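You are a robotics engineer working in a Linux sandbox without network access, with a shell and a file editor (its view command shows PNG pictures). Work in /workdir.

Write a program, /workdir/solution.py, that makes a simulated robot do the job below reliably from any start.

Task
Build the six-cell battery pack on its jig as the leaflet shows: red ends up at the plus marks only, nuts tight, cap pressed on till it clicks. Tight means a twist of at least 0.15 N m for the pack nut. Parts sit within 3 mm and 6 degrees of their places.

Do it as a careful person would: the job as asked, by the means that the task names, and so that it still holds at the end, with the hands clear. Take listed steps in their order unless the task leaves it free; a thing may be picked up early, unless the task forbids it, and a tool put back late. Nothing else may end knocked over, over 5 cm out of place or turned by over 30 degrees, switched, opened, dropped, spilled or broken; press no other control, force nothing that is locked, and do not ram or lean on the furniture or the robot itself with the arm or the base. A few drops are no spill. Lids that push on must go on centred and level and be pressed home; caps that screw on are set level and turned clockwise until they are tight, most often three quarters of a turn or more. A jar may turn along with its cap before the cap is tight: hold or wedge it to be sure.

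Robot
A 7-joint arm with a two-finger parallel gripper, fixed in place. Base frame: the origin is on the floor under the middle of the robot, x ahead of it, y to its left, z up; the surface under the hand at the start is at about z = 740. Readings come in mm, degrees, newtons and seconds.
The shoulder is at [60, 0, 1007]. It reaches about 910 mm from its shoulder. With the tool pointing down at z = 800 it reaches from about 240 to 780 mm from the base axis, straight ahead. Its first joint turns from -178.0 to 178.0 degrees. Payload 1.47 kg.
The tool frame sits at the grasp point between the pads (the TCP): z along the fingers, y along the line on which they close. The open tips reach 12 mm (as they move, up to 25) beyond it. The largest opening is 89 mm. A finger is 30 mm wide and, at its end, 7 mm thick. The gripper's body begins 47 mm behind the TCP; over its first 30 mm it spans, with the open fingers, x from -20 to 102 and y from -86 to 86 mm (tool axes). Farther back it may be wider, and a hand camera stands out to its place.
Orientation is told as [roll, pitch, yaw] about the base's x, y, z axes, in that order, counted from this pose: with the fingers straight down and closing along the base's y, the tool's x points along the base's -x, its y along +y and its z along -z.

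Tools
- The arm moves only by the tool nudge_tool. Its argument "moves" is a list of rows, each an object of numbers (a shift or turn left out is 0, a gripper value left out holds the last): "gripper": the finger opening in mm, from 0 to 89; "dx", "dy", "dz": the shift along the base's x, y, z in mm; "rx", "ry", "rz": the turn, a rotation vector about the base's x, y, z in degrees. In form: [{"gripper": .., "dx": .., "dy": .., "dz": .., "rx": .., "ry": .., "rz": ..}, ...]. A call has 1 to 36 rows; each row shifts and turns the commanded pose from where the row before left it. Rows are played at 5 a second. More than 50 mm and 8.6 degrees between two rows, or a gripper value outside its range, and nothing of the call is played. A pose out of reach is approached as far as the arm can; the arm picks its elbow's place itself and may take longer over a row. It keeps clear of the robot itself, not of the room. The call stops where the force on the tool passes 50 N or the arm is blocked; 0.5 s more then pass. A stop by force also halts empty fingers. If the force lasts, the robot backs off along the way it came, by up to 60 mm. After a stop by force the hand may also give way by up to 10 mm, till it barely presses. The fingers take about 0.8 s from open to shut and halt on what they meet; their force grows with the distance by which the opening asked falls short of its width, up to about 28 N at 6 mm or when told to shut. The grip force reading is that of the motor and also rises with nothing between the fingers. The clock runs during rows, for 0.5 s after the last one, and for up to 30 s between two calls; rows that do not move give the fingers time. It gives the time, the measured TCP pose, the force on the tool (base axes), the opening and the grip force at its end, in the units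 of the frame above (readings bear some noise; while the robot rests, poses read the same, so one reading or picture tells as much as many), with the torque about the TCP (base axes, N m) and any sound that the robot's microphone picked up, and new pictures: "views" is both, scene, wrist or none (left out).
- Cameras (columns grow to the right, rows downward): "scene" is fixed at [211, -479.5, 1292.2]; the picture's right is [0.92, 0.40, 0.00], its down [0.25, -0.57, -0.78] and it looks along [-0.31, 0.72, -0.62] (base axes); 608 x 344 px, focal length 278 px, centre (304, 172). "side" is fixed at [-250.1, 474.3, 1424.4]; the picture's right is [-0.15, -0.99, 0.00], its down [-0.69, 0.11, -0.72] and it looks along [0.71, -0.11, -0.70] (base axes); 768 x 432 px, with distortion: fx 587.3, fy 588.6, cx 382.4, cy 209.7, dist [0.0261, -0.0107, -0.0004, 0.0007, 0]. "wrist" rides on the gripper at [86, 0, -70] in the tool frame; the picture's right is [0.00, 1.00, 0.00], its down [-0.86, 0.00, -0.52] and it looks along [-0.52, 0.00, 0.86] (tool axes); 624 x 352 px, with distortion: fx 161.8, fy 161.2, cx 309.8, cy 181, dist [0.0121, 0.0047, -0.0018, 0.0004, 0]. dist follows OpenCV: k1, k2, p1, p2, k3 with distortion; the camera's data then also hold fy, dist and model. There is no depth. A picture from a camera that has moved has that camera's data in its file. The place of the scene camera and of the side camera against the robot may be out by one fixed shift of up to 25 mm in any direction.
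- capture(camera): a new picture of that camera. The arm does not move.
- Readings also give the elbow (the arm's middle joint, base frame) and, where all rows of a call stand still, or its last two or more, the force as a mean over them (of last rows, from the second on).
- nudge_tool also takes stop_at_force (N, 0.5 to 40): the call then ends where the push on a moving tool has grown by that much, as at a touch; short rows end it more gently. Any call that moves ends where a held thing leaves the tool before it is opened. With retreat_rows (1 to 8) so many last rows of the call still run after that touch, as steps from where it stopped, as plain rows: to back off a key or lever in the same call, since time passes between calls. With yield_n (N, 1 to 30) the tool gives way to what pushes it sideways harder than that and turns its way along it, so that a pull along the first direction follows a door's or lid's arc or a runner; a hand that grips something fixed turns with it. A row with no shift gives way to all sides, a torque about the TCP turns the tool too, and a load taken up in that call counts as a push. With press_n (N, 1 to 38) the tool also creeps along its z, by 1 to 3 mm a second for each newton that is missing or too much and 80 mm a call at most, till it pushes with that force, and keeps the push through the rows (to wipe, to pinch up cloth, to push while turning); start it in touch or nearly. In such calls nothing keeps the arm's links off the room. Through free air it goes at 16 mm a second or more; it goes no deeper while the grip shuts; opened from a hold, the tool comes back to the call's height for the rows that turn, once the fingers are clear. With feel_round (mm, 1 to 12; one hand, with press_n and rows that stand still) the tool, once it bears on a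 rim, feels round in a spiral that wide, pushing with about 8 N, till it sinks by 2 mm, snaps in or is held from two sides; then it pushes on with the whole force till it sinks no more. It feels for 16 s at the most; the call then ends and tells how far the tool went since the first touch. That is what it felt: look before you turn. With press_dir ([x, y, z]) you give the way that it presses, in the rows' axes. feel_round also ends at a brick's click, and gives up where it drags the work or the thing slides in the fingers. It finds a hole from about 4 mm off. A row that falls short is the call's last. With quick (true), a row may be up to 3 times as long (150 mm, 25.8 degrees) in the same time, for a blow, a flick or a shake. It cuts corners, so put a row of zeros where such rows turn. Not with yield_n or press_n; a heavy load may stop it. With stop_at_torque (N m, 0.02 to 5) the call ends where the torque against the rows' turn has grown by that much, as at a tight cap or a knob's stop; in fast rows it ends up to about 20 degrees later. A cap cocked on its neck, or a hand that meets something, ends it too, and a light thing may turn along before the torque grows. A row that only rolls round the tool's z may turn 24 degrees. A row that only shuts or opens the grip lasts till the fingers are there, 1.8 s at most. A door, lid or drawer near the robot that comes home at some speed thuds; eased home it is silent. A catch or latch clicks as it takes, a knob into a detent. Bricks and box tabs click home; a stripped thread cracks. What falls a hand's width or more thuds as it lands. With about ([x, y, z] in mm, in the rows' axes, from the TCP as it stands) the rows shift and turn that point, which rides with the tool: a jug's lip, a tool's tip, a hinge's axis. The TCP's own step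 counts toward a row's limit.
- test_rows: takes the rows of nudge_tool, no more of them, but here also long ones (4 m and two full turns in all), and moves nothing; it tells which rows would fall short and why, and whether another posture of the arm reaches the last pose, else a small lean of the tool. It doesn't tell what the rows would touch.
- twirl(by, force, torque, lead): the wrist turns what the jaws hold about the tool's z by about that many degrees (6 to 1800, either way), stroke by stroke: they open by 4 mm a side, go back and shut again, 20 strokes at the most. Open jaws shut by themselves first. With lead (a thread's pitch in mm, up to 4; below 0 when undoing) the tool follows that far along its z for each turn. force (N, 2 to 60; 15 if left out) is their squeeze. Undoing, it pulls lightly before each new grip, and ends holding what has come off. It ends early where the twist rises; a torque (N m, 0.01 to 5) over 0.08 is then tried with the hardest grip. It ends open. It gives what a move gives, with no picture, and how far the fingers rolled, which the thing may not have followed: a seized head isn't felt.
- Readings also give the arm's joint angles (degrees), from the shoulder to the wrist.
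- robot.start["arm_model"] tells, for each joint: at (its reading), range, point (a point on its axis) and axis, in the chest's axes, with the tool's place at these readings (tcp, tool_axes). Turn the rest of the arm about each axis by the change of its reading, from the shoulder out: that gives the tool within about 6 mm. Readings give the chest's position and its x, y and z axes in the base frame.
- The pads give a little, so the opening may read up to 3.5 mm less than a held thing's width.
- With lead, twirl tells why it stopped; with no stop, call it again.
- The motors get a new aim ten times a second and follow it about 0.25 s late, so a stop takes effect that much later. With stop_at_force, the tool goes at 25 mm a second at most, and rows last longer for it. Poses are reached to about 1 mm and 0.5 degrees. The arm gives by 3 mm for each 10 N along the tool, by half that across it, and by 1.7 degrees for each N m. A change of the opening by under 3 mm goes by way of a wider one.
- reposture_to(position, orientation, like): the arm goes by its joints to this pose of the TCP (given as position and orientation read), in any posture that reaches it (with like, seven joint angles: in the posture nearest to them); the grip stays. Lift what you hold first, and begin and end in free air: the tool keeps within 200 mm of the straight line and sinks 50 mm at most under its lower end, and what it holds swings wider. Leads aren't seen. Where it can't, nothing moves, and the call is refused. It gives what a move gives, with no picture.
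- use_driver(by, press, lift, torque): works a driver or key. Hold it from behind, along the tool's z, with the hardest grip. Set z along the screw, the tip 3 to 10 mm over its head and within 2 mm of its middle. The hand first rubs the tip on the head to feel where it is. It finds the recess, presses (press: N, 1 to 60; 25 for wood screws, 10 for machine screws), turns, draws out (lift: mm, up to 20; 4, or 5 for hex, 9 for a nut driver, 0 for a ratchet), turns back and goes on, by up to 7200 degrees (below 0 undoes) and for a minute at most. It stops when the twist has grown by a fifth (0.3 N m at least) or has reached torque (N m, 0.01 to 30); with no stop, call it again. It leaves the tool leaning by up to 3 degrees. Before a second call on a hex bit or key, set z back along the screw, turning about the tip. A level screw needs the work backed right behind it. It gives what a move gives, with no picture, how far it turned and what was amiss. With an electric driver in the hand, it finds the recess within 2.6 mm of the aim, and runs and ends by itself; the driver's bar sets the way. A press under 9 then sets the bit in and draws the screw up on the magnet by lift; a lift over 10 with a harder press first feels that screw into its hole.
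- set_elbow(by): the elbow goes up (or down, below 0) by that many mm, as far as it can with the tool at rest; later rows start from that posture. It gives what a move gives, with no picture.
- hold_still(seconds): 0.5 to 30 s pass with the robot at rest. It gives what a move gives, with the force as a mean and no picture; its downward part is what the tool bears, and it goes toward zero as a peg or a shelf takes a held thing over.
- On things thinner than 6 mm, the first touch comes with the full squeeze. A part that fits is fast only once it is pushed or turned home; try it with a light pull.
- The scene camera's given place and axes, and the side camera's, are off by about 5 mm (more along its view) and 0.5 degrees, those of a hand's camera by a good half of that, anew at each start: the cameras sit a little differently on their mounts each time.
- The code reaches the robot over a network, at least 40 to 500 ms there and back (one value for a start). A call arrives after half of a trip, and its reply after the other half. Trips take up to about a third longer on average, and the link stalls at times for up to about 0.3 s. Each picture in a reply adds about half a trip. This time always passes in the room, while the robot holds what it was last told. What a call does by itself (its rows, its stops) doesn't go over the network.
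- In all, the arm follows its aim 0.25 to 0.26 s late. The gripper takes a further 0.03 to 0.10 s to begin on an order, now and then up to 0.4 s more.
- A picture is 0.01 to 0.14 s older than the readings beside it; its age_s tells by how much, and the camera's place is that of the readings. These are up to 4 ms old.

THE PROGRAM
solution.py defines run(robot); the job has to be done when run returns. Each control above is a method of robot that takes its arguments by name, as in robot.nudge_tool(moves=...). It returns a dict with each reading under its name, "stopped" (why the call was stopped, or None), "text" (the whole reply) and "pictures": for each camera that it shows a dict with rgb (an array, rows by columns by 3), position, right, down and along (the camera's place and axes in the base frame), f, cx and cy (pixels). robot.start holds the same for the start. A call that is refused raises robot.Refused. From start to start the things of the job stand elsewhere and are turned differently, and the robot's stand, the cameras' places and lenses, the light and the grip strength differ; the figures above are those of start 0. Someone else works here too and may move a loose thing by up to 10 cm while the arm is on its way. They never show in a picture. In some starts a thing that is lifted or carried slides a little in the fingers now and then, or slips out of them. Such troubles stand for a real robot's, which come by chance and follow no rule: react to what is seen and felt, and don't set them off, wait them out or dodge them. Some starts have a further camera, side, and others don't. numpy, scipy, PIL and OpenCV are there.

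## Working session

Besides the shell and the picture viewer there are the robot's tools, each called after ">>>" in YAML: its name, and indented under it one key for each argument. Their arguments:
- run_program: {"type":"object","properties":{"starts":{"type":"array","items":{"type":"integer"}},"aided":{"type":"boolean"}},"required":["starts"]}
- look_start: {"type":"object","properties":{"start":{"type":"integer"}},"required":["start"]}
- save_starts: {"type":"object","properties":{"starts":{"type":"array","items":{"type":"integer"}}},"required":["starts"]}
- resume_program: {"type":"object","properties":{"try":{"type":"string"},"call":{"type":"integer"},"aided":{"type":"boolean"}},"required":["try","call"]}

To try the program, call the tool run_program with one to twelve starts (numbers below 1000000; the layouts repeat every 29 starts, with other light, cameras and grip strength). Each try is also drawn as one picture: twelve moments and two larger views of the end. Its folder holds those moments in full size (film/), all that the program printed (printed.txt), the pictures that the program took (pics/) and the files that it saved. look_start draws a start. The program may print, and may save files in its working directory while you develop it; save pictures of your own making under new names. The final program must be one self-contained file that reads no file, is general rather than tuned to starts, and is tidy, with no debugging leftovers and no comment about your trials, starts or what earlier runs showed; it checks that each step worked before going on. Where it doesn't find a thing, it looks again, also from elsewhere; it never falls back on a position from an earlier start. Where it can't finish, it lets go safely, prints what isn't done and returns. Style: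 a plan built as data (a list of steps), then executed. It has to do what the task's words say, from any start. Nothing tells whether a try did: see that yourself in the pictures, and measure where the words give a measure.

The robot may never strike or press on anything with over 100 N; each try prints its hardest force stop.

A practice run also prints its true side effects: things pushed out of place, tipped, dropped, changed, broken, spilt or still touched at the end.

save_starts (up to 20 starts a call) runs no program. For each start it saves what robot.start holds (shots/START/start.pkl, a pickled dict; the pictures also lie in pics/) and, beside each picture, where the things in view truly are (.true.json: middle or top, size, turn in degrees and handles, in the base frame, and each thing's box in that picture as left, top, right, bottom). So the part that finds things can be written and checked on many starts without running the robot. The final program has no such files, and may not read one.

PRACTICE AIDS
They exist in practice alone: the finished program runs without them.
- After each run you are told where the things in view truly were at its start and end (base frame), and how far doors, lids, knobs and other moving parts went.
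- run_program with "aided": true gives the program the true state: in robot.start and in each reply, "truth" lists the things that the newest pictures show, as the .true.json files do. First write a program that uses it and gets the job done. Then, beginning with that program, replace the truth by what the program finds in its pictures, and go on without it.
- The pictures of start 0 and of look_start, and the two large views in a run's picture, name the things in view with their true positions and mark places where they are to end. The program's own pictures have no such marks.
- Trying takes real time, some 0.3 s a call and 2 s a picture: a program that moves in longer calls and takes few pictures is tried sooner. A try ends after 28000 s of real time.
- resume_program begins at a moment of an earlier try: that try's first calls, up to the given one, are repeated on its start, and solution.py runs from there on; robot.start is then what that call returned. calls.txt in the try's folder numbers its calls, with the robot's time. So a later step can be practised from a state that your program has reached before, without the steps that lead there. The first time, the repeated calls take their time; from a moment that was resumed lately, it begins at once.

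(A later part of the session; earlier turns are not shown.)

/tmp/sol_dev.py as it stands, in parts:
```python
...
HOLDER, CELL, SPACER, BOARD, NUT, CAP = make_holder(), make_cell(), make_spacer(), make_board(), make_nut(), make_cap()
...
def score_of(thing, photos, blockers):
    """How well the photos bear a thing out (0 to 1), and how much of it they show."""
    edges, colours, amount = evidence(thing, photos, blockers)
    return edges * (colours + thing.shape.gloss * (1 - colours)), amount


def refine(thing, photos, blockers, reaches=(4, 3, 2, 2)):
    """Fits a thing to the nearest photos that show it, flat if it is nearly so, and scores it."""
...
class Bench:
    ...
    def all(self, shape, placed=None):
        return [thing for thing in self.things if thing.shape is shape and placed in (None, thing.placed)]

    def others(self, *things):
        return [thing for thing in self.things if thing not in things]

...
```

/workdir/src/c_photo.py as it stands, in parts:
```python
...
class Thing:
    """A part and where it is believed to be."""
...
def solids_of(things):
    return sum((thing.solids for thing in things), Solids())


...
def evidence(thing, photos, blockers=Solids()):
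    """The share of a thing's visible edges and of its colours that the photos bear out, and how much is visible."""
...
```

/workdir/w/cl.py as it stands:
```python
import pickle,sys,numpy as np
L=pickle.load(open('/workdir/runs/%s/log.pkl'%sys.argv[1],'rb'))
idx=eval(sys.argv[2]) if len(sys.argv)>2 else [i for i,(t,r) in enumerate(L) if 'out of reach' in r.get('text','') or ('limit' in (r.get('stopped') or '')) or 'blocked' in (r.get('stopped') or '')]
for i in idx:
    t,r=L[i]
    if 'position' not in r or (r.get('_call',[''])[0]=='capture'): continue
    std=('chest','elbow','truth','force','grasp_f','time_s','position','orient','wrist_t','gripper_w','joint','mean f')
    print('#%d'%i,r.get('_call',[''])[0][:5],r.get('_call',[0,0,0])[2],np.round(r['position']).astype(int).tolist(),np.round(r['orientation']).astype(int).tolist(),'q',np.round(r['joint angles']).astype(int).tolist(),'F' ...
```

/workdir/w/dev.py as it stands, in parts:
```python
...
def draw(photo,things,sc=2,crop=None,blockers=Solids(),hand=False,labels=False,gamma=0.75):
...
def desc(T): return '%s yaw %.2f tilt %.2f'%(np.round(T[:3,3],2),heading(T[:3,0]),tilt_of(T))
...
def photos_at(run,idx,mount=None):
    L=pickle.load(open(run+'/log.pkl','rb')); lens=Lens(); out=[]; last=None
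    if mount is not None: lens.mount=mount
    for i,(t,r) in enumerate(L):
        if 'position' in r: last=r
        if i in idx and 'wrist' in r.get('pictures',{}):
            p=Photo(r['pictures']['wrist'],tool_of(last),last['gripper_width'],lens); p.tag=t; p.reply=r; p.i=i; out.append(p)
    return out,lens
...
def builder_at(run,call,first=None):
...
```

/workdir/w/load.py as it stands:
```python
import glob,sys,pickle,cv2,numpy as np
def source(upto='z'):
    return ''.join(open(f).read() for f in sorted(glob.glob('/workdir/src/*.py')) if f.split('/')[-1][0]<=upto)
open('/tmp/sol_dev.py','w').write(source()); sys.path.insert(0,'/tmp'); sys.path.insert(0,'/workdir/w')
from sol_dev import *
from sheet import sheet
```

```bash
cd /workdir/w && awk '/=== put on the spacer/,/=== put on the contact/' ../runs/034_start109/notes.txt | cut -c1-220; echo;  awk '/=== put the holder/,/=== put in cell 2 with its red end down/' ../runs/034_start112/notes.txt | cut -c1-200
```

```text
#208 t455 === put on the spacer
#212 t464 examine spacer at [327.0, 382.0, 761.0]: 0.90/0.89 [327.0, 383.0, 760.0] d[ 0.1 -0.3  0.4] dyaw -180 tilt 0/0
#212 t464 move cost 3.6 grasp 1.5 open 48 tilt 0>0 blockers [] goal [411.0, 471.0, 810.0]
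#214 t471 standoff 0.89/198
#217 t476 gripped w 30.0 F [0.2, 0.8, 0.4]
#221 t482 hold 1.02>1.03 d [0.3, -0.6, -0.3] r [-0.2, 0.2, -0.1] w 30.0 truth d[-0.8 -0.1  0.7] dyaw -180 tilt 0/0
#221 t482 track [0.0, 0.0, 0.0] 1.0
#226 t490 tap False err [0.1, 0.0, 25.8] dF [0.0, 0.7, 0.5] dT [-0.04, 0.01, 0.01] [([412.0, 471.0, 840.0], 0)]
#228 t494 tap False err [1.5, -0.7, 25.2] dF [1.2, -1.0, 1.5] dT [-0.05, -0.03, -0.03] [([414.0, 471.0, 839.0], 0)]
#230 t498 tap False err [-1.2, 0.3, 25.8] dF [-0.3, 0.8, 0.8] dT [0.04, -0.01, 0.03] [([411.0, 472.0, 840.0], 0)]
#232 t502 tap False err [0.7, 0.2, 25.9] dF [-0.4, -0.0, 0.9] dT [-0.02, -0.01, 0.03] [([413.0, 471.0, 840.0], 0)]
#234 t505 tap False err [0.3, -0.4, 25.7] dF [-0.4, -0.2, 1.7] dT [0.03, -0.07, 0.03] [([412.0, 471.0, 840.0], 0)]
#236 t509 tap False err [-0.7, -1.2, 25.8] dF [-0.2, 0.2, 0.1] dT [0.01, 0.03, 0.0] [([412.0, 470.0, 840.0], 0)]
#238 t513 tap False err [-0.1, 1.6, 25.9] dF [-1.5, 0.1, 0.3] dT [0.0, -0.02, -0.03] [([412.0, 473.0, 840.0], 0)]
#240 t516 tap False err [0.4, -0.1, 25.6] dF [-0.3, -0.6, 0.6] dT [0.01, -0.02, -0.01] [([413.0, 471.0, 840.0], 0)]
#242 t520 tap False err [-0.4, 0.5, 25.9] dF [-0.5, 0.5, 0.6] dT [0.0, 0.01, 0.01] [([412.0, 472.0, 840.0], 0)]
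#244 t524 tap False err [-0.3, -0.7, 25.9] dF [0.5, 0.4, 0.5] dT [-0.03, -0.04, 0.03] [([412.0, 471.0, 840.0], 0)]
#248 t528 hold 1.02>1.02 d [-0.3, 0.1, -0.1] r [0.1, -0.1, 0.1] w 30.0 truth d[-0.1 -0.3  1.2] dyaw -180 tilt 0/0
#248 t528 track [0.0, 0.0, 0.0] 1.0
#253 t537 tap False err [0.3, -0.2, 26.0] dF [0.0, 0.9, 0.8] dT [-0.01, 0.01, 0.0] [([412.0, 471.0, 840.0], 0)]
#255 t540 tap False err [-0.3, 0.9, 25.9] dF [-0.5, -0.8, 0.3] dT [0.0, 0.03, -0.01] [([412.0, 472.0, 840.0], 0)]
#257 t544 tap False err [-0.4, -0.6, 25.9] dF [-0.6, -0.5, 0.3] dT [-0.05, -0.02, 0.01] [([412.0, 471.0, 840.0], 0)]
#259 t548 tap False err [-0.8, 0.2, 25.7] dF [-1.0, -0.2, 0.2] dT [0.01, 0.0, -0.01] [([411.0, 472.0, 840.0], 0)]
#261 t552 tap False err [1.0, -0.6, 20.4] dF [1.6, -1.0, -1.2] dT [0.02, -0.04, 0.03] [([413.0, 471.0, 835.0], 0)]
#263 t556 tap False err [1.4, -0.1, 24.7] dF [-0.2, -0.2, 0.3] dT [-0.01, 0.05, 0.03] [([414.0, 471.0, 839.0], 0)]
#265 t560 tap False err [-1.3, -0.4, 26.0] dF [-0.1, -0.1, 1.6] dT [-0.06, -0.06, -0.02] [([411.0, 471.0, 840.0], 0)]
#267 t563 tap False err [1.2, -0.1, 25.1] dF [-0.6, 0.5, 0.2] dT [0.02, -0.06, -0.02] [([413.0, 471.0, 839.0], 0)]
#269 t567 tap False err [-0.5, -0.9, 26.0] dF [-0.5, -0.7, 0.3] dT [0.06, 0.06, -0.05] [([411.0, 471.0, 840.0], 0)]
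#271 t570 tap False err [0.7, 1.1, 26.0] dF [-0.7, 0.5, 0.9] dT [-0.02, 0.03, -0.03] [([413.0, 473.0, 840.0], 0)]
#275 t575 hold 1.03>1.03 d [-0.0, -0.2, -0.1] r [-0.1, -0.1, -0.0] w 30.0 truth d[-0.6 -0.5  0.9] dyaw -180 tilt 0/0
#275 t575 track [0.0, 0.0, 0.0] 1.0
#280 t583 tap False err [0.9, -0.4, 25.4] dF [-0.6, -0.5, 0.3] dT [0.05, -0.06, 0.01] [([413.0, 471.0, 839.0], 0)]
#282 t587 tap False err [0.2, 0.1, 26.5] dF [0.4, -0.6, 0.9] dT [-0.03, -0.04, 0.01] [([412.0, 472.0, 841.0], 0)]
#284 t591 tap False err [0.1, -1.4, 25.4] dF [-0.2, 0.4, 0.7] dT [0.03, -0.07, -0.02] [([412.0, 470.0, 840.0], 0)]
#286 t594 tap False err [-0.7, 0.4, 25.9] dF [0.1, 0.3, 1.2] dT [0.08, 0.05, 0.02] [([411.0, 472.0, 840.0], 0)]
#288 t598 tap False err [0.9, 0.8, 26.0] dF [-0.0, -0.1, 0.3] dT [-0.01, 0.03, 0.04] [([413.0, 473.0, 840.0], 0)]
#290 t602 tap False err [1.1, -0.4, 25.1] dF [0.4, 0.3, 0.2] dT [-0.01, -0.04, 0.0] [([413.0, 471.0, 839.0], 0)]
#292 t606 tap False err [-1.0, -1.0, 26.0] dF [-0.8, 0.2, 1.0] dT [0.0, 0.07, -0.02] [([411.0, 471.0, 840.0], 0)]
#294 t609 tap False err [0.7, 0.7, 26.5] dF [-0.3, 0.0, 1.2] dT [-0.03, -0.13, 0.01] [([413.0, 472.0, 841.0], 0)]
#296 t613 tap False err [-0.0, 0.3, 26.0] dF [-0.9, -0.2, 0.3] dT [-0.02, 0.02, -0.04] [([412.0, 472.0, 840.0], 0)]
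#298 t616 tap False err [-0.7, -0.6, 26.1] dF [-0.4, -0.2, 0.6] dT [0.04, 0.04, -0.02] [([411.0, 471.0, 840.0], 0)]
#302 t621 hold 1.02>1.02 d [0.1, 0.1, -0.0] r [0.1, -0.0, -0.0] w 30.0 truth d[-0.8 -0.   1.3] dyaw 180 tilt 0/0
#302 t621 track [0.0, 0.0, 0.0] 1.0
#307 t630 tap False err [0.7, -0.8, 19.5] dF [1.6, -1.8, 0.5] dT [-0.06, 0.01, -0.02] [([413.0, 471.0, 834.0], 0)]
#309 t634 tap False err [-0.1, 0.6, 26.2] dF [-0.2, -0.5, 1.1] dT [-0.05, -0.03, 0.02] [([412.0, 472.0, 840.0], 0)]
#311 t638 tap False err [-0.4, 0.1, 26.1] dF [0.2, 0.5, -0.4] dT [-0.04, 0.01, 0.03] [([412.0, 472.0, 840.0], 0)]
#313 t642 tap False err [-0.7, -0.3, 25.9] dF [0.2, 0.1, 0.4] dT [0.03, 0.04, 0.01] [([412.0, 471.0, 840.0], 0)]
#315 t645 tap False err [1.1, -0.1, 25.3] dF [-0.7, -1.4, -0.2] dT [0.03, 0.05, 0.08] [([413.0, 471.0, 839.0], 0)]
#317 t649 tap False err [-0.9, -0.4, 26.0] dF [-0.8, 0.3, 0.1] dT [0.1, -0.01, -0.02] [([411.0, 471.0, 840.0], 0)]
#319 t653 tap False err [-0.3, -2.7, 25.9] dF [0.3, 0.9, 0.0] dT [-0.01, -0.02, -0.01] [([412.0, 469.0, 840.0], 0)]
#321 t656 tap False err [0.9, 1.0, 26.4] dF [-0.1, -0.2, -0.1] dT [-0.01, -0.07, -0.02] [([413.0, 473.0, 841.0], 1)]
#323 t660 tap False err [-0.2, 0.9, 26.0] dF [-0.1, -0.2, 0.7] dT [0.03, -0.01, 0.0] [([412.0, 472.0, 840.0], 0)]
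#325 t664 tap False err [-0.6, -1.4, 25.8] dF [-0.2, 1.1, 0.3] dT [0.0, 0.01, 0.01] [([412.0, 470.0, 840.0], 0)]
#326 t665 !! Trying to put on the spacer: the spacer doesn't go in.
#328 t668 hold 1.02>1.02 d [-0.0, 0.2, -0.1] r [0.1, 0.0, 0.0] w 30.0 truth d[-0.9  0.4  1.1] dyaw -180 tilt 0/0
#328 t668 !! Freeing the hand: there is no place for the spacer.
#329 t668 hold 1.03>1.02 d [-0.0, 0.0, 0.2] r [0.0, 0.0, -0.0] w 30.0 truth d[-0.9  0.4  0.9] dyaw -180 tilt 0/0
#329 t668 !! Freeing the hand: there is no place for the spacer.
#338 t691 examine spacer at [412.0, 469.0, 841.0]: 0.80/0.88 [412.0, 470.0, 834.0] d[-1.  -0.3  0.5] dyaw 180 tilt 8/8
#338 t691 move cost 2.8 grasp 0.5 open 48 tilt 8>0 blockers [] goal [411.0, 471.0, 810.0]
#340 t700 standoff 0.77/195
#343 t706 gripped w 29.9 F [0.1, 0.6, -0.5]
#347 t711 hold 1.03>1.04 d [0.4, 0.3, -0.5] r [0.0, -0.0, -0.2] w 29.9 truth d[-0.6 -0.3  0.6] dyaw -180 tilt 0/1
#347 t711 track [0.0, 0.0, 0.0] 1.0
#352 t719 tap False err [-0.3, 0.1, 25.9] dF [-0.4, 1.7, 0.9] dT [0.03, 0.02, 0.02] [([412.0, 471.0, 840.0], 1)]
#354 t723 tap False err [0.6, -1.4, 25.9] dF [-0.3, 0.8, -0.4] dT [-0.01, -0.1, -0.02] [([412.0, 470.0, 840.0], 1)]
#356 t727 tap False err [1.1, 1.2, 25.7] dF [0.7, -0.1, 0.8] dT [0.06, -0.01, 0.03] [([413.0, 473.0, 840.0], 1)]
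#358 t732 tap False err [0.8, -0.7, 20.3] dF [2.2, -0.6, 0.6] dT [-0.02, -0.04, -0.06] [([413.0, 471.0, 834.0], 1)]
#360 t736 tap False err [0.9, -0.3, 25.4] dF [-0.8, -0.7, -0.3] dT [0.0, 0.01, 0.01] [([413.0, 471.0, 840.0], 1)]
#362 t739 tap False err [-0.9, -0.2, 25.9] dF [0.0, -0.1, 0.2] dT [-0.03, 0.04, 0.01] [([411.0, 471.0, 840.0], 1)]
#364 t743 tap False err [0.4, 0.6, 26.3] dF [-0.0, 0.2, 0.6] dT [-0.03, -0.08, 0.01] [([412.0, 472.0, 840.0], 1)]
#366 t746 tap False err [-0.7, -0.8, 25.8] dF [-0.7, -0.2, 0.7] dT [0.01, 0.03, 0.01] [([411.0, 471.0, 840.0], 1)]
#368 t750 tap False err [0.2, 0.7, 25.7] dF [-0.2, 1.0, 1.0] dT [-0.01, -0.03, -0.01] [([412.0, 472.0, 840.0], 0)]
#370 t754 tap False err [-0.3, 0.8, 25.7] dF [0.8, -0.4, 0.4] dT [-0.01, -0.02, -0.02] [([412.0, 472.0, 840.0], 1)]
#374 t758 hold 1.05>1.05 d [0.1, -0.0, 0.3] r [-0.1, 0.0, 0.1] w 29.9 truth d[-0.8 -0.2  0.3] dyaw 180 tilt 0/1
#374 t758 track [0.0, 0.0, 0.0] 1.0
#379 t767 tap False err [0.8, 0.3, 25.5] dF [0.7, 0.3, 0.6] dT [0.0, -0.04, 0.0] [([413.0, 472.0, 840.0], 1)]
#381 t770 tap False err [-0.3, -0.1, 25.5] dF [0.1, -0.0, 0.6] dT [-0.04, -0.05, -0.04] [([411.0, 472.0, 840.0], 0)]
#383 t774 tap False err [0.1, -0.8, 26.2] dF [0.0, -0.3, 0.4] dT [0.0, -0.01, -0.01] [([412.0, 471.0, 841.0], 0)]
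#385 t777 tap False err [0.1, 0.2, 25.7] dF [-0.2, -0.3, -0.0] dT [0.09, 0.05, 0.0] [([412.0, 472.0, 840.0], 1)]
#387 t781 tap False err [-1.1, -0.6, 25.9] dF [-0.5, -0.3, 1.4] dT [-0.05, -0.08, -0.05] [([411.0, 471.0, 840.0], 1)]
#389 t785 tap False err [-0.6, 0.7, 25.7] dF [0.0, 0.2, 0.8] dT [0.04, 0.02, 0.03] [([411.0, 472.0, 840.0], 0)]
#391 t788 tap False err [0.9, -0.7, 24.3] dF [0.8, -0.4, -1.0] dT [0.02, -0.06, 0.01] [([413.0, 471.0, 839.0], 1)]
#393 t792 tap False err [0.7, 0.4, 25.5] dF [0.6, -0.6, 0.2] dT [0.04, 0.06, 0.02] [([412.0, 472.0, 840.0], 0)]
#395 t796 tap False err [-1.1, -1.1, 25.4] dF [0.4, -0.4, 1.6] dT [0.04, -0.08, -0.04] [([411.0, 470.0, 840.0], 0)]
#397 t800 tap False err [1.3, 0.2, 25.3] dF [1.0, -1.4, 1.2] dT [-0.11, -0.11, -0.01] [([413.0, 472.0, 840.0], 0)]
#401 t804 hold 1.06>1.06 d [-0.0, 0.2, 0.0] r [-0.0, 0.1, 0.0] w 29.9 truth d[-0.7 -0.6  0.6] dyaw 180 tilt 0/0
#401 t804 track [0.0, 0.0, 0.0] 1.0
#406 t813 tap False err [0.7, -0.8, 24.6] dF [-0.2, -1.0, -0.4] dT [-0.02, -0.03, -0.02] [([413.0, 471.0, 839.0], 0)]
#408 t817 tap False err [0.5, 1.0, 25.4] dF [0.3, -0.9, 1.2] dT [0.06, -0.03, -0.04] [([412.0, 473.0, 840.0], 0)]
#410 t820 tap False err [-0.2, 0.6, 25.7] dF [-0.1, -0.2, 1.0] dT [-0.04, -0.06, -0.02] [([412.0, 472.0, 840.0], 0)]
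#412 t824 tap False err [-1.0, -0.3, 25.5] dF [0.5, 0.2, 0.0] dT [-0.04, 0.03, 0.01] [([411.0, 471.0, 840.0], 0)]
#414 t828 tap True err [0.8, -0.9, 19.8] dF [0.1, 0.2, -0.2] dT [-0.01, -0.05, 0.02] [([413.0, 471.0, 834.0], 0)]
#415 t830 lower err [0.9, -0.7, 13.3] F [0.5, -0.6, -0.2]
#417 t837 lower err [2.4, -1.9, 0.4] F [0.5, 0.0, 0.9]
#420 t841 sits 0.59 off 1.0 lean 0.3 d[-1.7  0.7  0. ] dyaw -180 tilt 0/0
#420 t841 === put on the contact board

#31 t45 === put the holder in the jig
#36 t88 examine cell at [270.0, 515.0, 776.0]: 0.79/0.83 [270.0, 516.0, 775.0] d[-0.2 -0.2  0.2] dyaw 0 tilt 0/0
#41 t98 examine cell at [268.0, 410.0, 781.0]: 0.58/0.83 [268.0, 411.0, 781.0] d[ 0.  -0.4  1. ] dyaw 0 tilt 180/180
#49 t120 examine cap at [618.0, 115.0, 755.0]: 0.66/0.70 [618.0, 114.0, 754.0] d[-0.2 -0.6  0.2] dyaw -0 tilt 0/0
#54 t133 examine holder at [520.0, 468.0, 784.0]: 0.78/0.83 [520.0, 468.0, 784.0] d[ 0.4 -1.1  1. ] dyaw 0 tilt 0/0
#54 t133 marks [nan, nan, nan, nan, nan, nan] [nan, nan, nan, nan, nan, nan]
#56 t138 marks [0.53, -0.02, 0.52, -0.03, 0.53, -0.04] [nan, nan, nan, nan, nan, nan]
#56 t138 move cost 7.2 grasp 1.9 open 48 tilt 12>12 blockers ['nut'] goal [484.0, 328.0, 748.0]
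#64 t159 examine nut at [517.0, 290.0, 755.0]: 0.63/1.35 [517.0, 290.0, 755.0] d[ 0.1 -0.6  0.6] dyaw 0 tilt 0/0
#64 t159 move cost 7.5 grasp 1.5 open 42 tilt 0>0 blockers [] goal [484.0, 108.0, 740.0]
#66 t171 standoff 0.84/63
#69 t176 gripped w 24.0 F [0.1, -0.4, 0.9]
#73 t183 hold 0.79>0.77 d [-0.0, 0.0, -0.9] r [0.0, 0.0, 0.0] w 24.0 truth d[-0.2 -0.1  0.9] dyaw 0 tilt 0/0
#77 t189 lower err [-1.1, 1.2, 1.3] F [-0.6, 0.3, -0.7]
#85 t204 examine holder at [520.0, 468.0, 784.0]: 0.79/0.74 [520.0, 468.0, 784.0] d[ 0.2 -0.7  1.1] dyaw 0 tilt 0/0
#85 t204 marks [nan, nan, nan, nan, nan, nan] [nan, nan, nan, nan, nan, nan]
#87 t210 marks [0.52, -0.02, 0.52, -0.03, 0.53, -0.04] [nan, nan, nan, nan, nan, nan]
#87 t210 move cost 7.2 grasp 1.9 open 48 tilt 12>12 blockers [] goal [484.0, 328.0, 748.0]
#89 t215 standoff 0.79/178
#92 t220 gripped w 30.1 F [1.3, -0.7, 0.6]
#95 t229 !! Trying to put the holder in the jig: a move ended early: stopped in row 21: the held thing left the tool; the commanded pose is now the measured one.
#101 t241 examine holder at [500.0, 369.0, 797.0]: 0.60/0.49 [586.0, 343.0, 761.0] d[-0.  -0.6  0.8] dyaw 180 tilt 91/91
#106 t253 examine holder at [586.0, 343.0, 761.0]: 0.62/0.54 [586.0, 343.0, 761.0] d[-0.  -0.7  0.9] dyaw 180 tilt 90/91
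#111 t264 examine spacer at [399.0, 244.0, 760.0]: 0.90/0.93 [399.0, 244.0, 761.0] d[-0.2 -0.5  0.6] dyaw 180 tilt 0/0
#116 t275 examine board at [352.0, 204.0, 764.0]: 0.84/1.51 [352.0, 204.0, 764.0] d[-0.3 -0.1  0.9] dyaw -0 tilt 0/0
#121 t286 examine cell at [380.0, 441.0, 781.0]: 0.72/0.99 [380.0, 441.0, 781.0] d[ 0.  -1.   1.1] dyaw 0 tilt 180/180
#125 t295 examine cell at [342.0, 406.0, 781.0]: 0.57/0.82 [341.0, 406.0, 781.0] d[-0.6 -0.5  0.7] dyaw 0 tilt 180/180
#130 t306 examine holder at [586.0, 343.0, 761.0]: 0.63/0.53 [586.0, 343.0, 760.0] d[-0.1 -0.9  0.5] dyaw 180 tilt 91/91
#130 t306 marks [nan, nan, nan, nan, nan, nan] [-0.0, 0.58, 0.0, 0.6, -0.0, 0.58]
#130 t306 move none
#130 t306 move none
#130 t306 move cost 18.5 grasp 6.5 open 44 tilt 4>57 blockers [] goal [642.0, 334.0, 748.0]
#132 t315 standoff 0.72/39
#135 t320 gripped w 26.1 F [-0.1, 0.5, -0.1]
#139 t328 hold 0.64>0.54 d [0.1, 0.1, 0.3] r [0.1, -0.1, -0.1] w 26.1 truth d[ 0.2 -0.1 -0.4] dyaw -0 tilt 33/33
#143 t334 lower err [-0.9, -1.6, 0.2] F [-0.5, -0.6, 0.2]
#150 t349 examine holder at [663.0, 326.0, 785.0]: 0.80/0.63 [635.0, 333.0, 783.0] d[ 0.3 -0.7  0.4] dyaw 180 tilt 0/0
#154 t360 examine holder at [635.0, 333.0, 783.0]: 0.77/0.73 [635.0, 333.0, 784.0] d[ 0.4 -0.6  0.6] dyaw 180 tilt 0/0
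#154 t360 marks [nan, nan, nan, nan, nan, nan] [nan, nan, nan, nan, nan, nan]
#156 t365 marks [-0.09, -0.09, -0.1, -0.1, -0.12, -0.17] [nan, nan, nan, nan, nan, nan]
#159 t375 marks [-0.09, -0.09, -0.1, -0.1, -0.12, -0.17] [-0.03, 0.6, -0.02, 0.62, -0.02, 0.63]
#159 t375 move cost 7.0 grasp 1.9 open 48 tilt 12>12 blockers [] goal [484.0, 328.0, 748.0]
#162 t381 standoff 0.74/179
#165 t386 gripped w 30.2 F [-1.0, 0.5, 0.7]
#169 t393 hold 0.90>0.90 d [-0.5, -0.1, 2.1] r [0.2, -0.1, 0.1] w 30.2 truth d[ 0.4 -0.4  0.7] dyaw -0 tilt 0/0
#169 t393 track [0.0, 0.0, 0.0] 1.0
#173 t400 lower err [0.1, -0.4, 1.1] F [2.5, 3.2, -0.7]
#176 t405 sits 0.66 off 0.6 lean 0.2 d[ 0.4 -0.4  0.5] dyaw 0 tilt 0/0
#183 t426 pack [-0.01  0.06  0.01] yaw 0.11 tilt 0.00 [0.58, 0.03, 0.55, 0.04, 0.57, 0.02]
#183 t426 === put in cell 1 with its red end up
#188 t439 examine cell at [425.0, 562.0, 775.0]: 0.77/0.79 [425.0, 562.0, 775.0] d[ 0.4 -0.4  0.2] dyaw 0 tilt 0/0
#188 t439 move cost 1.6 grasp 0.5 open 39 tilt 0>0 blockers [] goal [442.0, 371.0, 787.0]
#191 t449 standoff 0.74/63
#194 t454 gripped w 20.8 F [0.9, 0.3, 0.3]
#197 t462 !! Trying to put in cell 1 with its red end up: a move ended early: stopped in row 15: the held thing left the tool; the commanded pose is now the measured one.
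#201 t470 examine cell at [380.0, 441.0, 781.0]: 0.76/1.00 [380.0, 441.0, 781.0] d[ 0.3 -0.8  1.2] dyaw 0 tilt 180/180
#207 t482 examine cell at [444.0, 416.0, 781.0]: 0.56/1.05 [518.0, 388.0, 751.0] d[-0.3  0.2 -0.4] dyaw 0 tilt 90/90
#213 t493 examine cell at [518.0, 388.0, 751.0]: 0.75/1.07 [518.0, 388.0, 751.0] d[-0.3 -0.3 -0.2] dyaw 0 tilt 90/90
#218 t503 examine cell at [341.0, 406.0, 781.0]: 0.70/0.98 [342.0, 407.0, 781.0] d[-0.4 -0.4  1. ] dyaw 0 tilt 180/180
#224 t516 examine cell at [270.0, 516.0, 775.0]: 0.81/0.83 [270.0, 516.0, 775.0] d[-0.3 -0.4  0. ] dyaw 0 tilt 0/0
#224 t516 move cost 1.7 grasp 0.5 open 39 tilt 0>0 blockers [] goal [442.0, 371.0, 787.0]
#227 t526 standoff 0.81/63
#230 t531 gripped w 20.3 F [0.3, 0.2, 0.8]
#234 t539 hold 0.67>0.52 d [-0.0, 0.0, -0.3] r [0.0, -0.0, -0.0] w 20.3 truth d[0.3 0.4 0.6] dyaw 0 tilt 0/0
#234 t539 track [-0.33, -0.46, 0.0] 16.33
#238 t547 lower err [-0.7, 0.9, 1.1] F [0.0, 0.5, 1.2]
#241 t550 sits 0.53 off 1.0 lean 0.1 d[-0.2 -0.4 -0.5] dyaw 0 tilt 0/0
#241 t550 === put in cell 2 with its red end up
#246 t560 examine cell at [181.0, 368.0, 775.0]: 0.78/0.80 [181.0, 368.0, 775.0] d[0.1 0.1 0.2] dyaw 0 tilt 0/0
#246 t560 move cost 1.2 grasp 0.5 open 39 tilt 0>0 blockers [] goal [476.0, 336.0, 787.0]
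#248 t566 standoff 0.78/63
#251 t571 gripped w 20.8 F [0.2, -1.6, 0.1]
#255 t578 hold 0.69>0.45 d [-0.0, 0.0, 0.5] r [-0.0, -0.0, -0.0] w 20.8 truth d[-0.8  0.5 -0.3] dyaw 0 tilt 0/0
#255 t578 track [-0.44, 0.43, 0.0] 15.94
#259 t586 lower err [-0.7, -0.0, 0.5] F [1.5, 2.1, 0.5]
#262 t590 sits 0.74 off 0.9 lean 0.0 d[-0.6  0.1 -0.5] dyaw 0 tilt 0/0
#262 t590 === put in cell 3 with its red end up
#268 t600 examine cell at [518.0, 388.0, 751.0]: 0.62/1.06 [517.0, 389.0, 752.0] d[-0.9  0.6  0.7] dyaw 0 tilt 90/90
#268 t600 move cost 18.0 grasp 7.0 open 39 tilt 155>65 blockers [] goal [509.0, 303.0, 787.0]
#271 t611 standoff 0.56/67
#274 t617 gripped w 20.7 F [0.8, -0.1, 1.1]
#278 t627 hold 0.88>0.86 d [-0.6, 0.0, 0.3] r [0.0, 0.0, 0.0] w 20.7 truth d[-0.5 -0.1 -0.8] dyaw 0 tilt 0/0
#278 t627 track [-0.25, -0.31, -0.0] 7.12
#282 t634 lower err [0.0, 0.2, -0.9] F [1.4, -1.2, 0.2]
#285 t638 sits 0.75 off 0.4 lean 0.0 d[-0.9 -0.9 -0.5] dyaw 0 tilt 0/0
#285 t638 === put in cell 1 with its red end down
#291 t649 !! Trying to put in cell 1 with its red end down: a move ended early: the pose is out of reach.
#292 t651 !! Freeing the hand: the hand can't draw back: the pose is out of reach.
#293 t653 !! Freeing the hand: the hand can't draw back: the pose is out of reach.
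#299 t668 examine cell at [380.0, 441.0, 781.0]: 0.73/0.98 [380.0, 441.0, 781.0] d[ 0.2 -0.8  0.9] dyaw 0 tilt 180/180
#299 t668 move cost 3.5 grasp 0.5 open 39 tilt 0>0 blockers [] goal [458.0, 353.0, 787.0]
#301 t677 standoff 0.75/59
#304 t682 gripped w 20.7 F [0.1, 0.9, -0.6]
#308 t689 hold 0.62>0.52 d [-0.0, -0.0, -0.3] r [0.0, 0.0, -0.0] w 20.7 truth d[-0.4  0.1  0.4] dyaw 0 tilt 180/180
#308 t689 track [0.63, 0.02, 0.0] 12.84
#312 t697 lower err [0.2, -0.4, 0.5] F [0.2, 2.3, 0.3]
#315 t701 sits 0.38 off 0.4 lean 0.0 d[-0.3 -0.3  0.5] dyaw 0 tilt 180/180
#315 t701 === put in cell 2 with its red end down
```

```bash
cd /workdir/w && awk '/=== put the holder/,/=== put on the spacer/' ../runs/034_start109/notes.txt | grep -v "examine\|standoff\|gripped" | cut -c1-170; python3 cl.py 034_start112 "range(283,298)"
```

```text
#29 t47 === put the holder in the jig
#43 t107 marks [nan, nan, nan, nan, nan, nan] [-0.01, 0.54, -0.01, 0.58, -0.0, 0.59]
#43 t107 move cost 7.0 grasp 1.9 open 48 tilt 12>12 blockers [] goal [413.0, 470.0, 748.0]
#52 t125 hold 0.90>0.91 d [0.2, -0.4, -0.2] r [-0.1, -0.0, -0.1] w 30.0 truth d[-0.3 -0.3  0.7] dyaw 0 tilt 0/0
#52 t125 track [0.0, 0.0, 0.0] 1.0
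#56 t133 lower err [0.5, 0.0, 1.0] F [-1.0, 0.5, 1.1]
#59 t137 sits 0.65 off 0.3 lean 0.2 d[-0.6  0.1  0.5] dyaw -0 tilt 0/0
#65 t153 pack [0.16 0.94 0.02] yaw -0.00 tilt 0.00 [0.58, 0.09, 0.54, 0.11, 0.56, 0.07]
#65 t153 === put in cell 1 with its red end up
#71 t168 move cost 5.3 grasp 1.3 open 39 tilt 25>25 blockers [] goal [372.0, 513.0, 787.0]
#81 t193 hold 0.74>0.65 d [-0.3, -0.0, 0.6] r [-0.0, -0.0, -0.0] w 20.6 truth d[ 0.4 -1.1 -0.7] dyaw 0 tilt 0/0
#81 t193 track [-0.38, -0.21, 0.0] 7.44
#85 t201 lower err [0.4, 0.4, 0.3] F [0.6, -0.5, 0.5]
#88 t205 sits 0.52 off 0.7 lean 0.0 d[-0.4 -0.7 -0.5] dyaw 0 tilt 0/0
#88 t205 === put in cell 2 with its red end up
#95 t218 move cost 1.2 grasp 0.5 open 39 tilt 0>0 blockers [] goal [405.0, 479.0, 787.0]
#105 t240 hold 0.88>0.85 d [0.0, 0.0, 0.3] r [-0.0, -0.0, 0.0] w 21.0 truth d[-0.1  0.1  0. ] dyaw 0 tilt 0/1
#105 t240 track [-0.43, 0.56, 0.0] 8.35
#109 t249 lower err [-0.3, 0.2, 1.0] F [0.2, -0.3, 1.5]
#112 t252 sits 0.76 off 0.9 lean 0.1 d[-0.7 -0.4 -0.5] dyaw 0 tilt 0/0
#112 t252 === put in cell 3 with its red end up
#118 t264 move cost 1.2 grasp 0.5 open 39 tilt 0>0 blockers [] goal [439.0, 445.0, 787.0]
#128 t287 hold 0.84>0.55 d [0.0, -0.0, -0.0] r [0.0, -0.0, -0.0] w 20.7 truth d[0.1 0.1 0.3] dyaw 0 tilt 0/0
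#128 t287 track [-0.6, -0.42, 0.0] 10.19
#132 t295 lower err [0.1, -0.5, 1.1] F [2.9, -0.8, 0.8]
#135 t299 sits 0.72 off 0.4 lean 0.0 d[-0.  -0.4 -0.5] dyaw 0 tilt 0/0
#135 t299 === put in cell 1 with its red end down
#140 t309 move cost 3.2 grasp 0.5 open 39 tilt 0>0 blockers [] goal [387.0, 496.0, 787.0]
#149 t329 hold 0.74>0.56 d [0.0, -0.0, 0.2] r [-0.0, 0.0, 0.0] w 20.5 truth d[ 0.2 -0.   1.5] dyaw 0 tilt 180/179
#149 t329 track [0.24, 0.11, 0.0] 9.32
#153 t338 lower err [0.3, 0.5, 0.9] F [0.0, -0.8, 0.1]
#156 t341 sits 0.43 off 0.6 lean 0.0 d[-0.4 -0.5  0.5] dyaw 0 tilt 180/180
#156 t341 === put in cell 2 with its red end down
#161 t352 move cost 3.5 grasp 0.5 open 39 tilt 0>0 blockers [] goal [421.0, 462.0, 787.0]
#170 t372 hold 0.70>0.57 d [-0.0, -0.0, 0.6] r [-0.0, 0.0, 0.0] w 20.8 truth d[ 0.2 -0.6  0.4] dyaw 0 tilt 180/180
#170 t372 track [-0.6, 0.43, 0.0] 12.9
#174 t379 lower err [0.6, 1.0, 21.6] F [-0.6, 0.2, 0.5]
#176 t390 lower err [1.2, -4.0, 0.1] F [0.7, -0.2, 1.1]
#179 t394 sits 0.46 off 0.1 lean 0.0 d[-1.5  0.6  0.5] dyaw 0 tilt 180/180
#179 t394 === put in cell 3 with its red end down
#185 t406 move cost 2.4 grasp 0.5 open 39 tilt 0>0 blockers [] goal [455.0, 429.0, 787.0]
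#194 t425 hold 0.74>0.49 d [-0.0, -0.0, -0.4] r [-0.0, 0.0, 0.0] w 20.7 truth d[0.4 0.2 0.6] dyaw 0 tilt 180/180
#194 t425 track [-0.7, 0.33, 0.0] 7.6
#198 t431 lower err [-0.5, 0.5, 22.4] F [-0.4, 0.1, 0.2]
#200 t440 lower err [2.6, -1.2, 0.4] F [0.1, -0.3, 0.3]
#203 t445 sits 0.31 off 1.2 lean 0.0 d[-3.3  2.1  0.5] dyaw 0 tilt 180/180
#208 t455 sits 0.41 off 1.7 lean 1.8 d[-2.8 -0.6  1.2] dyaw 0 tilt 178/180
#208 t455 === put on the spacer
#283 nudge 2 [488, 291, 812] [0, 65, -151] q [-8, 57, 49, 145, 11, -78, -40] F [0, 0, 0] w31 
#284 nudge 5 [489, 291, 852] [-1, 65, -151] q [-11, 49, 54, 148, 17, -73, -39] F [0, 0, 1] w31 
#286 nudge 2 [487, 292, 880] [0, 65, -150] q [-14, 43, 60, 150, 21, -70, -39] F [0, -1, -1] w31 
#287 set_e 0 [488, 292, 881] [0, 65, -150] q [15, 26, 26, 152, 14, -64, -13] F [0, 0, 0] w31 out of reach, approached as far as the arm can: row 1
#288 nudge 16 [374, 432, 853] [0, 0, -126] q [34, 58, 46, 62, 140, -75, -158] F [1, 0, -1] w89 
#290 set_e 0 [374, 432, 853] [0, 0, -126] q [39, 55, 34, 61, 151, -72, -164] F [0, 0, 0] w89 out of reach, approached as far as the arm can: row 1
#291 nudge 20 [371, 435, 853] [5, -1, -90] q [25, 79, 90, 70, 96, -95, -176] F [-1, 0, -1] w88 out of reach, approached as far as the arm can: row 6 (row 6: joint 6, 7 at its end (1 is at the shoulder); short by 2.0 mm and 4.0 degrees)
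#292 nudge 5 [369, 433, 876] [5, -1, -90] q [25, 76, 89, 70, 99, -95, -175] F [0, 0, 0] w89 out of reach, approached as far as the arm can: row 4 (row 4: joint 6, 7 at its end (1 is at the shoulder); short by 8.0 mm and 0.0 degrees)
#293 nudge 5 [366, 433, 893] [5, 0, -90] q [25, 73, 88, 70, 102, -95, -175] F [-1, 0, 0] w89 out of reach, approached as far as the arm can: row 3 (row 3: joint 6, 7 at its end (1 is at the shoulder); short by 9.0 mm and 0.0 degrees)
#294 nudge 5 [365, 432, 902] [6, 0, -90] q [25, 72, 88, 70, 102, -95, -175] F [0, 0, 0] w88 out of reach, approached as far as the arm can: row 2 (row 2: joint 6, 7 at its end (1 is at the shoulder); short by 18.0 mm and 0.0 degrees)
#295 repos 0 [291, 326, 1020] [0, 10, -125] q [55, -23, 0, 133, 0, 60, 0] F [-1, -1, 0] w88 
#296 nudge 13 [373, 434, 852] [0, 0, -126] q [53, 20, 1, 111, -1, 49, 0] F [1, 1, -1] w89 
```

```bash
cd /workdir/w && cat > t30.py <<'EOF'
from dev import *
run='/workdir/runs/034_start111'
B=builder_at(run,237)
P,_=photos_at(run,range(237,267),B.arm.lens.mount)
nut=[t for t in B.bench.all(NUT) if not t.placed and t.T[1,3]<100][0]
bl=solids_of(B.bench.others(nut))
rows=[]
for p in P[:3]+P[-3:]:
    print(p.i,np.round(evidence(nut,[p],bl),2))
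    rows.append(np.vstack([draw(p,[],5,(nut.middle,28)),draw(p,[nut],5,(nut.middle,28),bl)]))
cv2.imwrite('o.png',np.hstack(rows[:6]))
for Q in (P[:3],P[-3:]):
    t=Thing(NUT,nut.T); print(refine(t,Q,bl),t.score,desc(t.T), evidence(t,Q,bl))
    t=Thing(NUT,nut.T); print(score_of(t,Q,bl))
EOF
python3 t30.py; sed -n '/^def match_edges/,/^def evidence/p' ../src/c_photo.py
```

```text
238 [ 0.58  0.79 62.71]
240 [ 0.59  0.72 59.99]
242 [ 0.79  0.79 60.24]
261 [ 0.67  0.79 62.57]
263 [ 0.84  0.79 61.98]
266 [ 0.63  0.72 60.21]
73.1050464123322 0.6999968741766862 [621.14  87.   745.74] yaw -94.36 tilt 0.00 (np.float64(0.7709755782015949), np.float64(0.7698412698412699), np.float64(182.7640442511066))
(np.float64(0.6058599071036581), np.float64(182.93926043891994))
74.90847979419874 0.703275205827787 [621.05  86.76 745.9 ] yaw -78.60 tilt 0.00 (np.float64(0.7745863280970382), np.float64(0.7698412698412699), np.float64(185.75027353947306))
(np.float64(0.65979866940285), np.float64(184.76338277461372))
def match_edges(photo, shape, T, reach, blockers):
    """Looks across each visible edge for its picture. Gives points, offsets (px), pulls, weights and polarities."""
    rows = shape.outline(apply(inverse(T), photo.eye))
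    points = apply(T, rows[:, :3])
    pixels, seen = photo.shows(points, shape.solids.at(T) + blockers)
    if seen.sum() < 4:
        return None
    rows, points, pixels = rows[seen], points[seen], pixels[seen]
    along = photo.project(points + 0.5 * rows[:, 3:6] @ T[:3, :3].T)[0] - pixels
    inward = photo.project(points + 0.5 * rows[:, 6:9] @ T[:3, :3].T)[0] - pixels
    across = unit(along[:, ::-1] * (1, -1))
    across *= np.where((across * inward).sum(1) < 0, -1, 1)[:, None]
    steps = np.arange(-reach - 1.5, reach + 1.6, 0.5)
    line = pixels[:, None] + steps[None, :, None] * across[:, None]
    profile = sample(photo.light, line)
    mean = cv2.blur(profile, (7, 1))[:, 1:-1]
    rise = profile[:, 2:] - profile[:, :-2]
    change = rise * 32 * mean ** -0.77
    grey = change.mean(2)
    strength = np.sqrt(grey ** 2 + 2.0 * ((change - grey[..., None]) ** 2).sum(2))
    peak = np.zeros_like(strength, bool)
    peak[:, 2:-2] = (strength[:, 2:-2] >= strength[:, 1:-3]) & (strength[:, 2:-2] > strength[:, 3:-1])
    wanted = rows[:, 12:13]
    inside = photo.labels[photo.index(line[:, 1:-1] + 2.0 * across[:, None])]
    outside = photo.labels[photo.index(line[:, 1:-1] - 2.0 * across[:, None])]
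    agrees = np.where(wanted == COLOURS.index("any"), 1.0, 0.5 + 0.5 * (inside == wanted) - 0.2 * (outside == wanted))
    merit = np.sqrt(strength) * peak * agrees * np.exp(-0.5 * (steps[1:-1] / (0.9 * reach)) ** 2)
    best = np.clip(merit.argmax(1), 2, strength.shape[1] - 3)
    n = np.arange(len(best))
    at = strength[n, best]
    slope = (rise * (change[n, best] / mean[n, best] ** 0.77)[:, None]).sum(2)
    top = best
    for _ in range(2):
        top = np.clip(top + np.argmax([slope[n, top + k] for k in (-1, 0, 1)], 0) - 1, 1, slope.shape[1] - 2)
    before, crest, after = (slope[n, top + k] for k in (-1, 0, 1))
    offset = steps[1:-1][top] + 0.25 * np.clip((before - after) / np.minimum(before - 2 * crest + after, -1e-6), -1, 1)
    found = (merit[n, best] > 0) & ~photo.hand[photo.index(pixels + offset[:, None] * across)]
    frame = photo.frame
    q = (points - frame[:3, 3]) @ frame[:3, :3]
    scaled = across * photo.focal
    pull = np.c_[scaled, -(scaled * q[:, :2]).sum(1) / q[:, 2]] / q[:, 2:] @ frame[:3, :3].T
    density = np.minimum(1.0, 0.5 * np.linalg.norm(along, axis=1) * 2 * shape.step)
    expected = rows[:, 13] * density
    weight = expected * found * np.clip((at - 1.5) / 5.0, 0, 1)
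    return points, offset, pull, weight, grey[n, best] / (at + 1e-6), expected


def fit(things, photos, priors, reaches=(4, 3, 2, 2), blockers=None, lens=None):
    """Moves the things until their edges lie on those in the photos; with a lens, finds its mount as well.

    Gives the spread of each unknown.
    """
    size = 6 * len(things) + 7
    blockers = blockers or [Solids()] * len(things)
    for reach in reaches:
        blocks = []
        for (i, thing), photo in itertools.product(enumerate(things), photos):
            found = match_edges(photo, thing.shape, thing.T, reach, blockers[i])
            if found is not None:
                points, offset, pull, weight, polarity, _ = found
                J = np.zeros((len(points), size))
                J[:, 6 * i:6 * i + 6] = np.c_[pull, np.cross(points - thing.T[:3, 3], pull)]
                if lens is not None:
                    axes = photo.frame[:3, :3]
                    J[:, -7:-1] = -np.c_[pull @ axes, np.cross(points - photo.eye, pull) @ axes]
                J[:, -1] = polarity
                blocks.append((J, offset, weight))
        H, g = np.zeros((size, size)), np.zeros(size)
        beliefs = [(6 * i, prior, thing.T) for i, (prior, thing) in enumerate(zip(priors, things))]
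        beliefs.append((size - 7, Prior(np.eye(4), 4.0, 0.4), np.eye(4) if lens is None else lens.mount))
        for start, prior, T in beliefs:
            J, r = prior.rows(T)
            H[start:start + 6, start:start + 6] += J.T @ J
            g[start:start + 6] += J.T @ r
        H[-1, -1] = 1 / 0.15 ** 2
        step, information = np.zeros(size), H
        if blocks:
            J, offset, weight = (np.concatenate(part) for part in zip(*blocks))
            for scale in (0.6 * reach, 0.35 * reach, 0.22 * reach):
                w = weight / (1 + ((offset - J @ step) / scale) ** 2) ** 1.5 / 0.7 ** 2
                information = H + J.T @ (J * w[:, None])
                step = np.linalg.solve(information, g + J.T @ (w * offset))
        for i, thing in enumerate(things):
            thing.T = twisted(thing.T, step[6 * i:6 * i + 6])
        if lens is not None:
            lens.mount = twisted(lens.mount, step[-7:-1])
    return np.sqrt(np.diag(np.linalg.inv(information)))


def evidence(thing, photos, blockers=Solids()):
```

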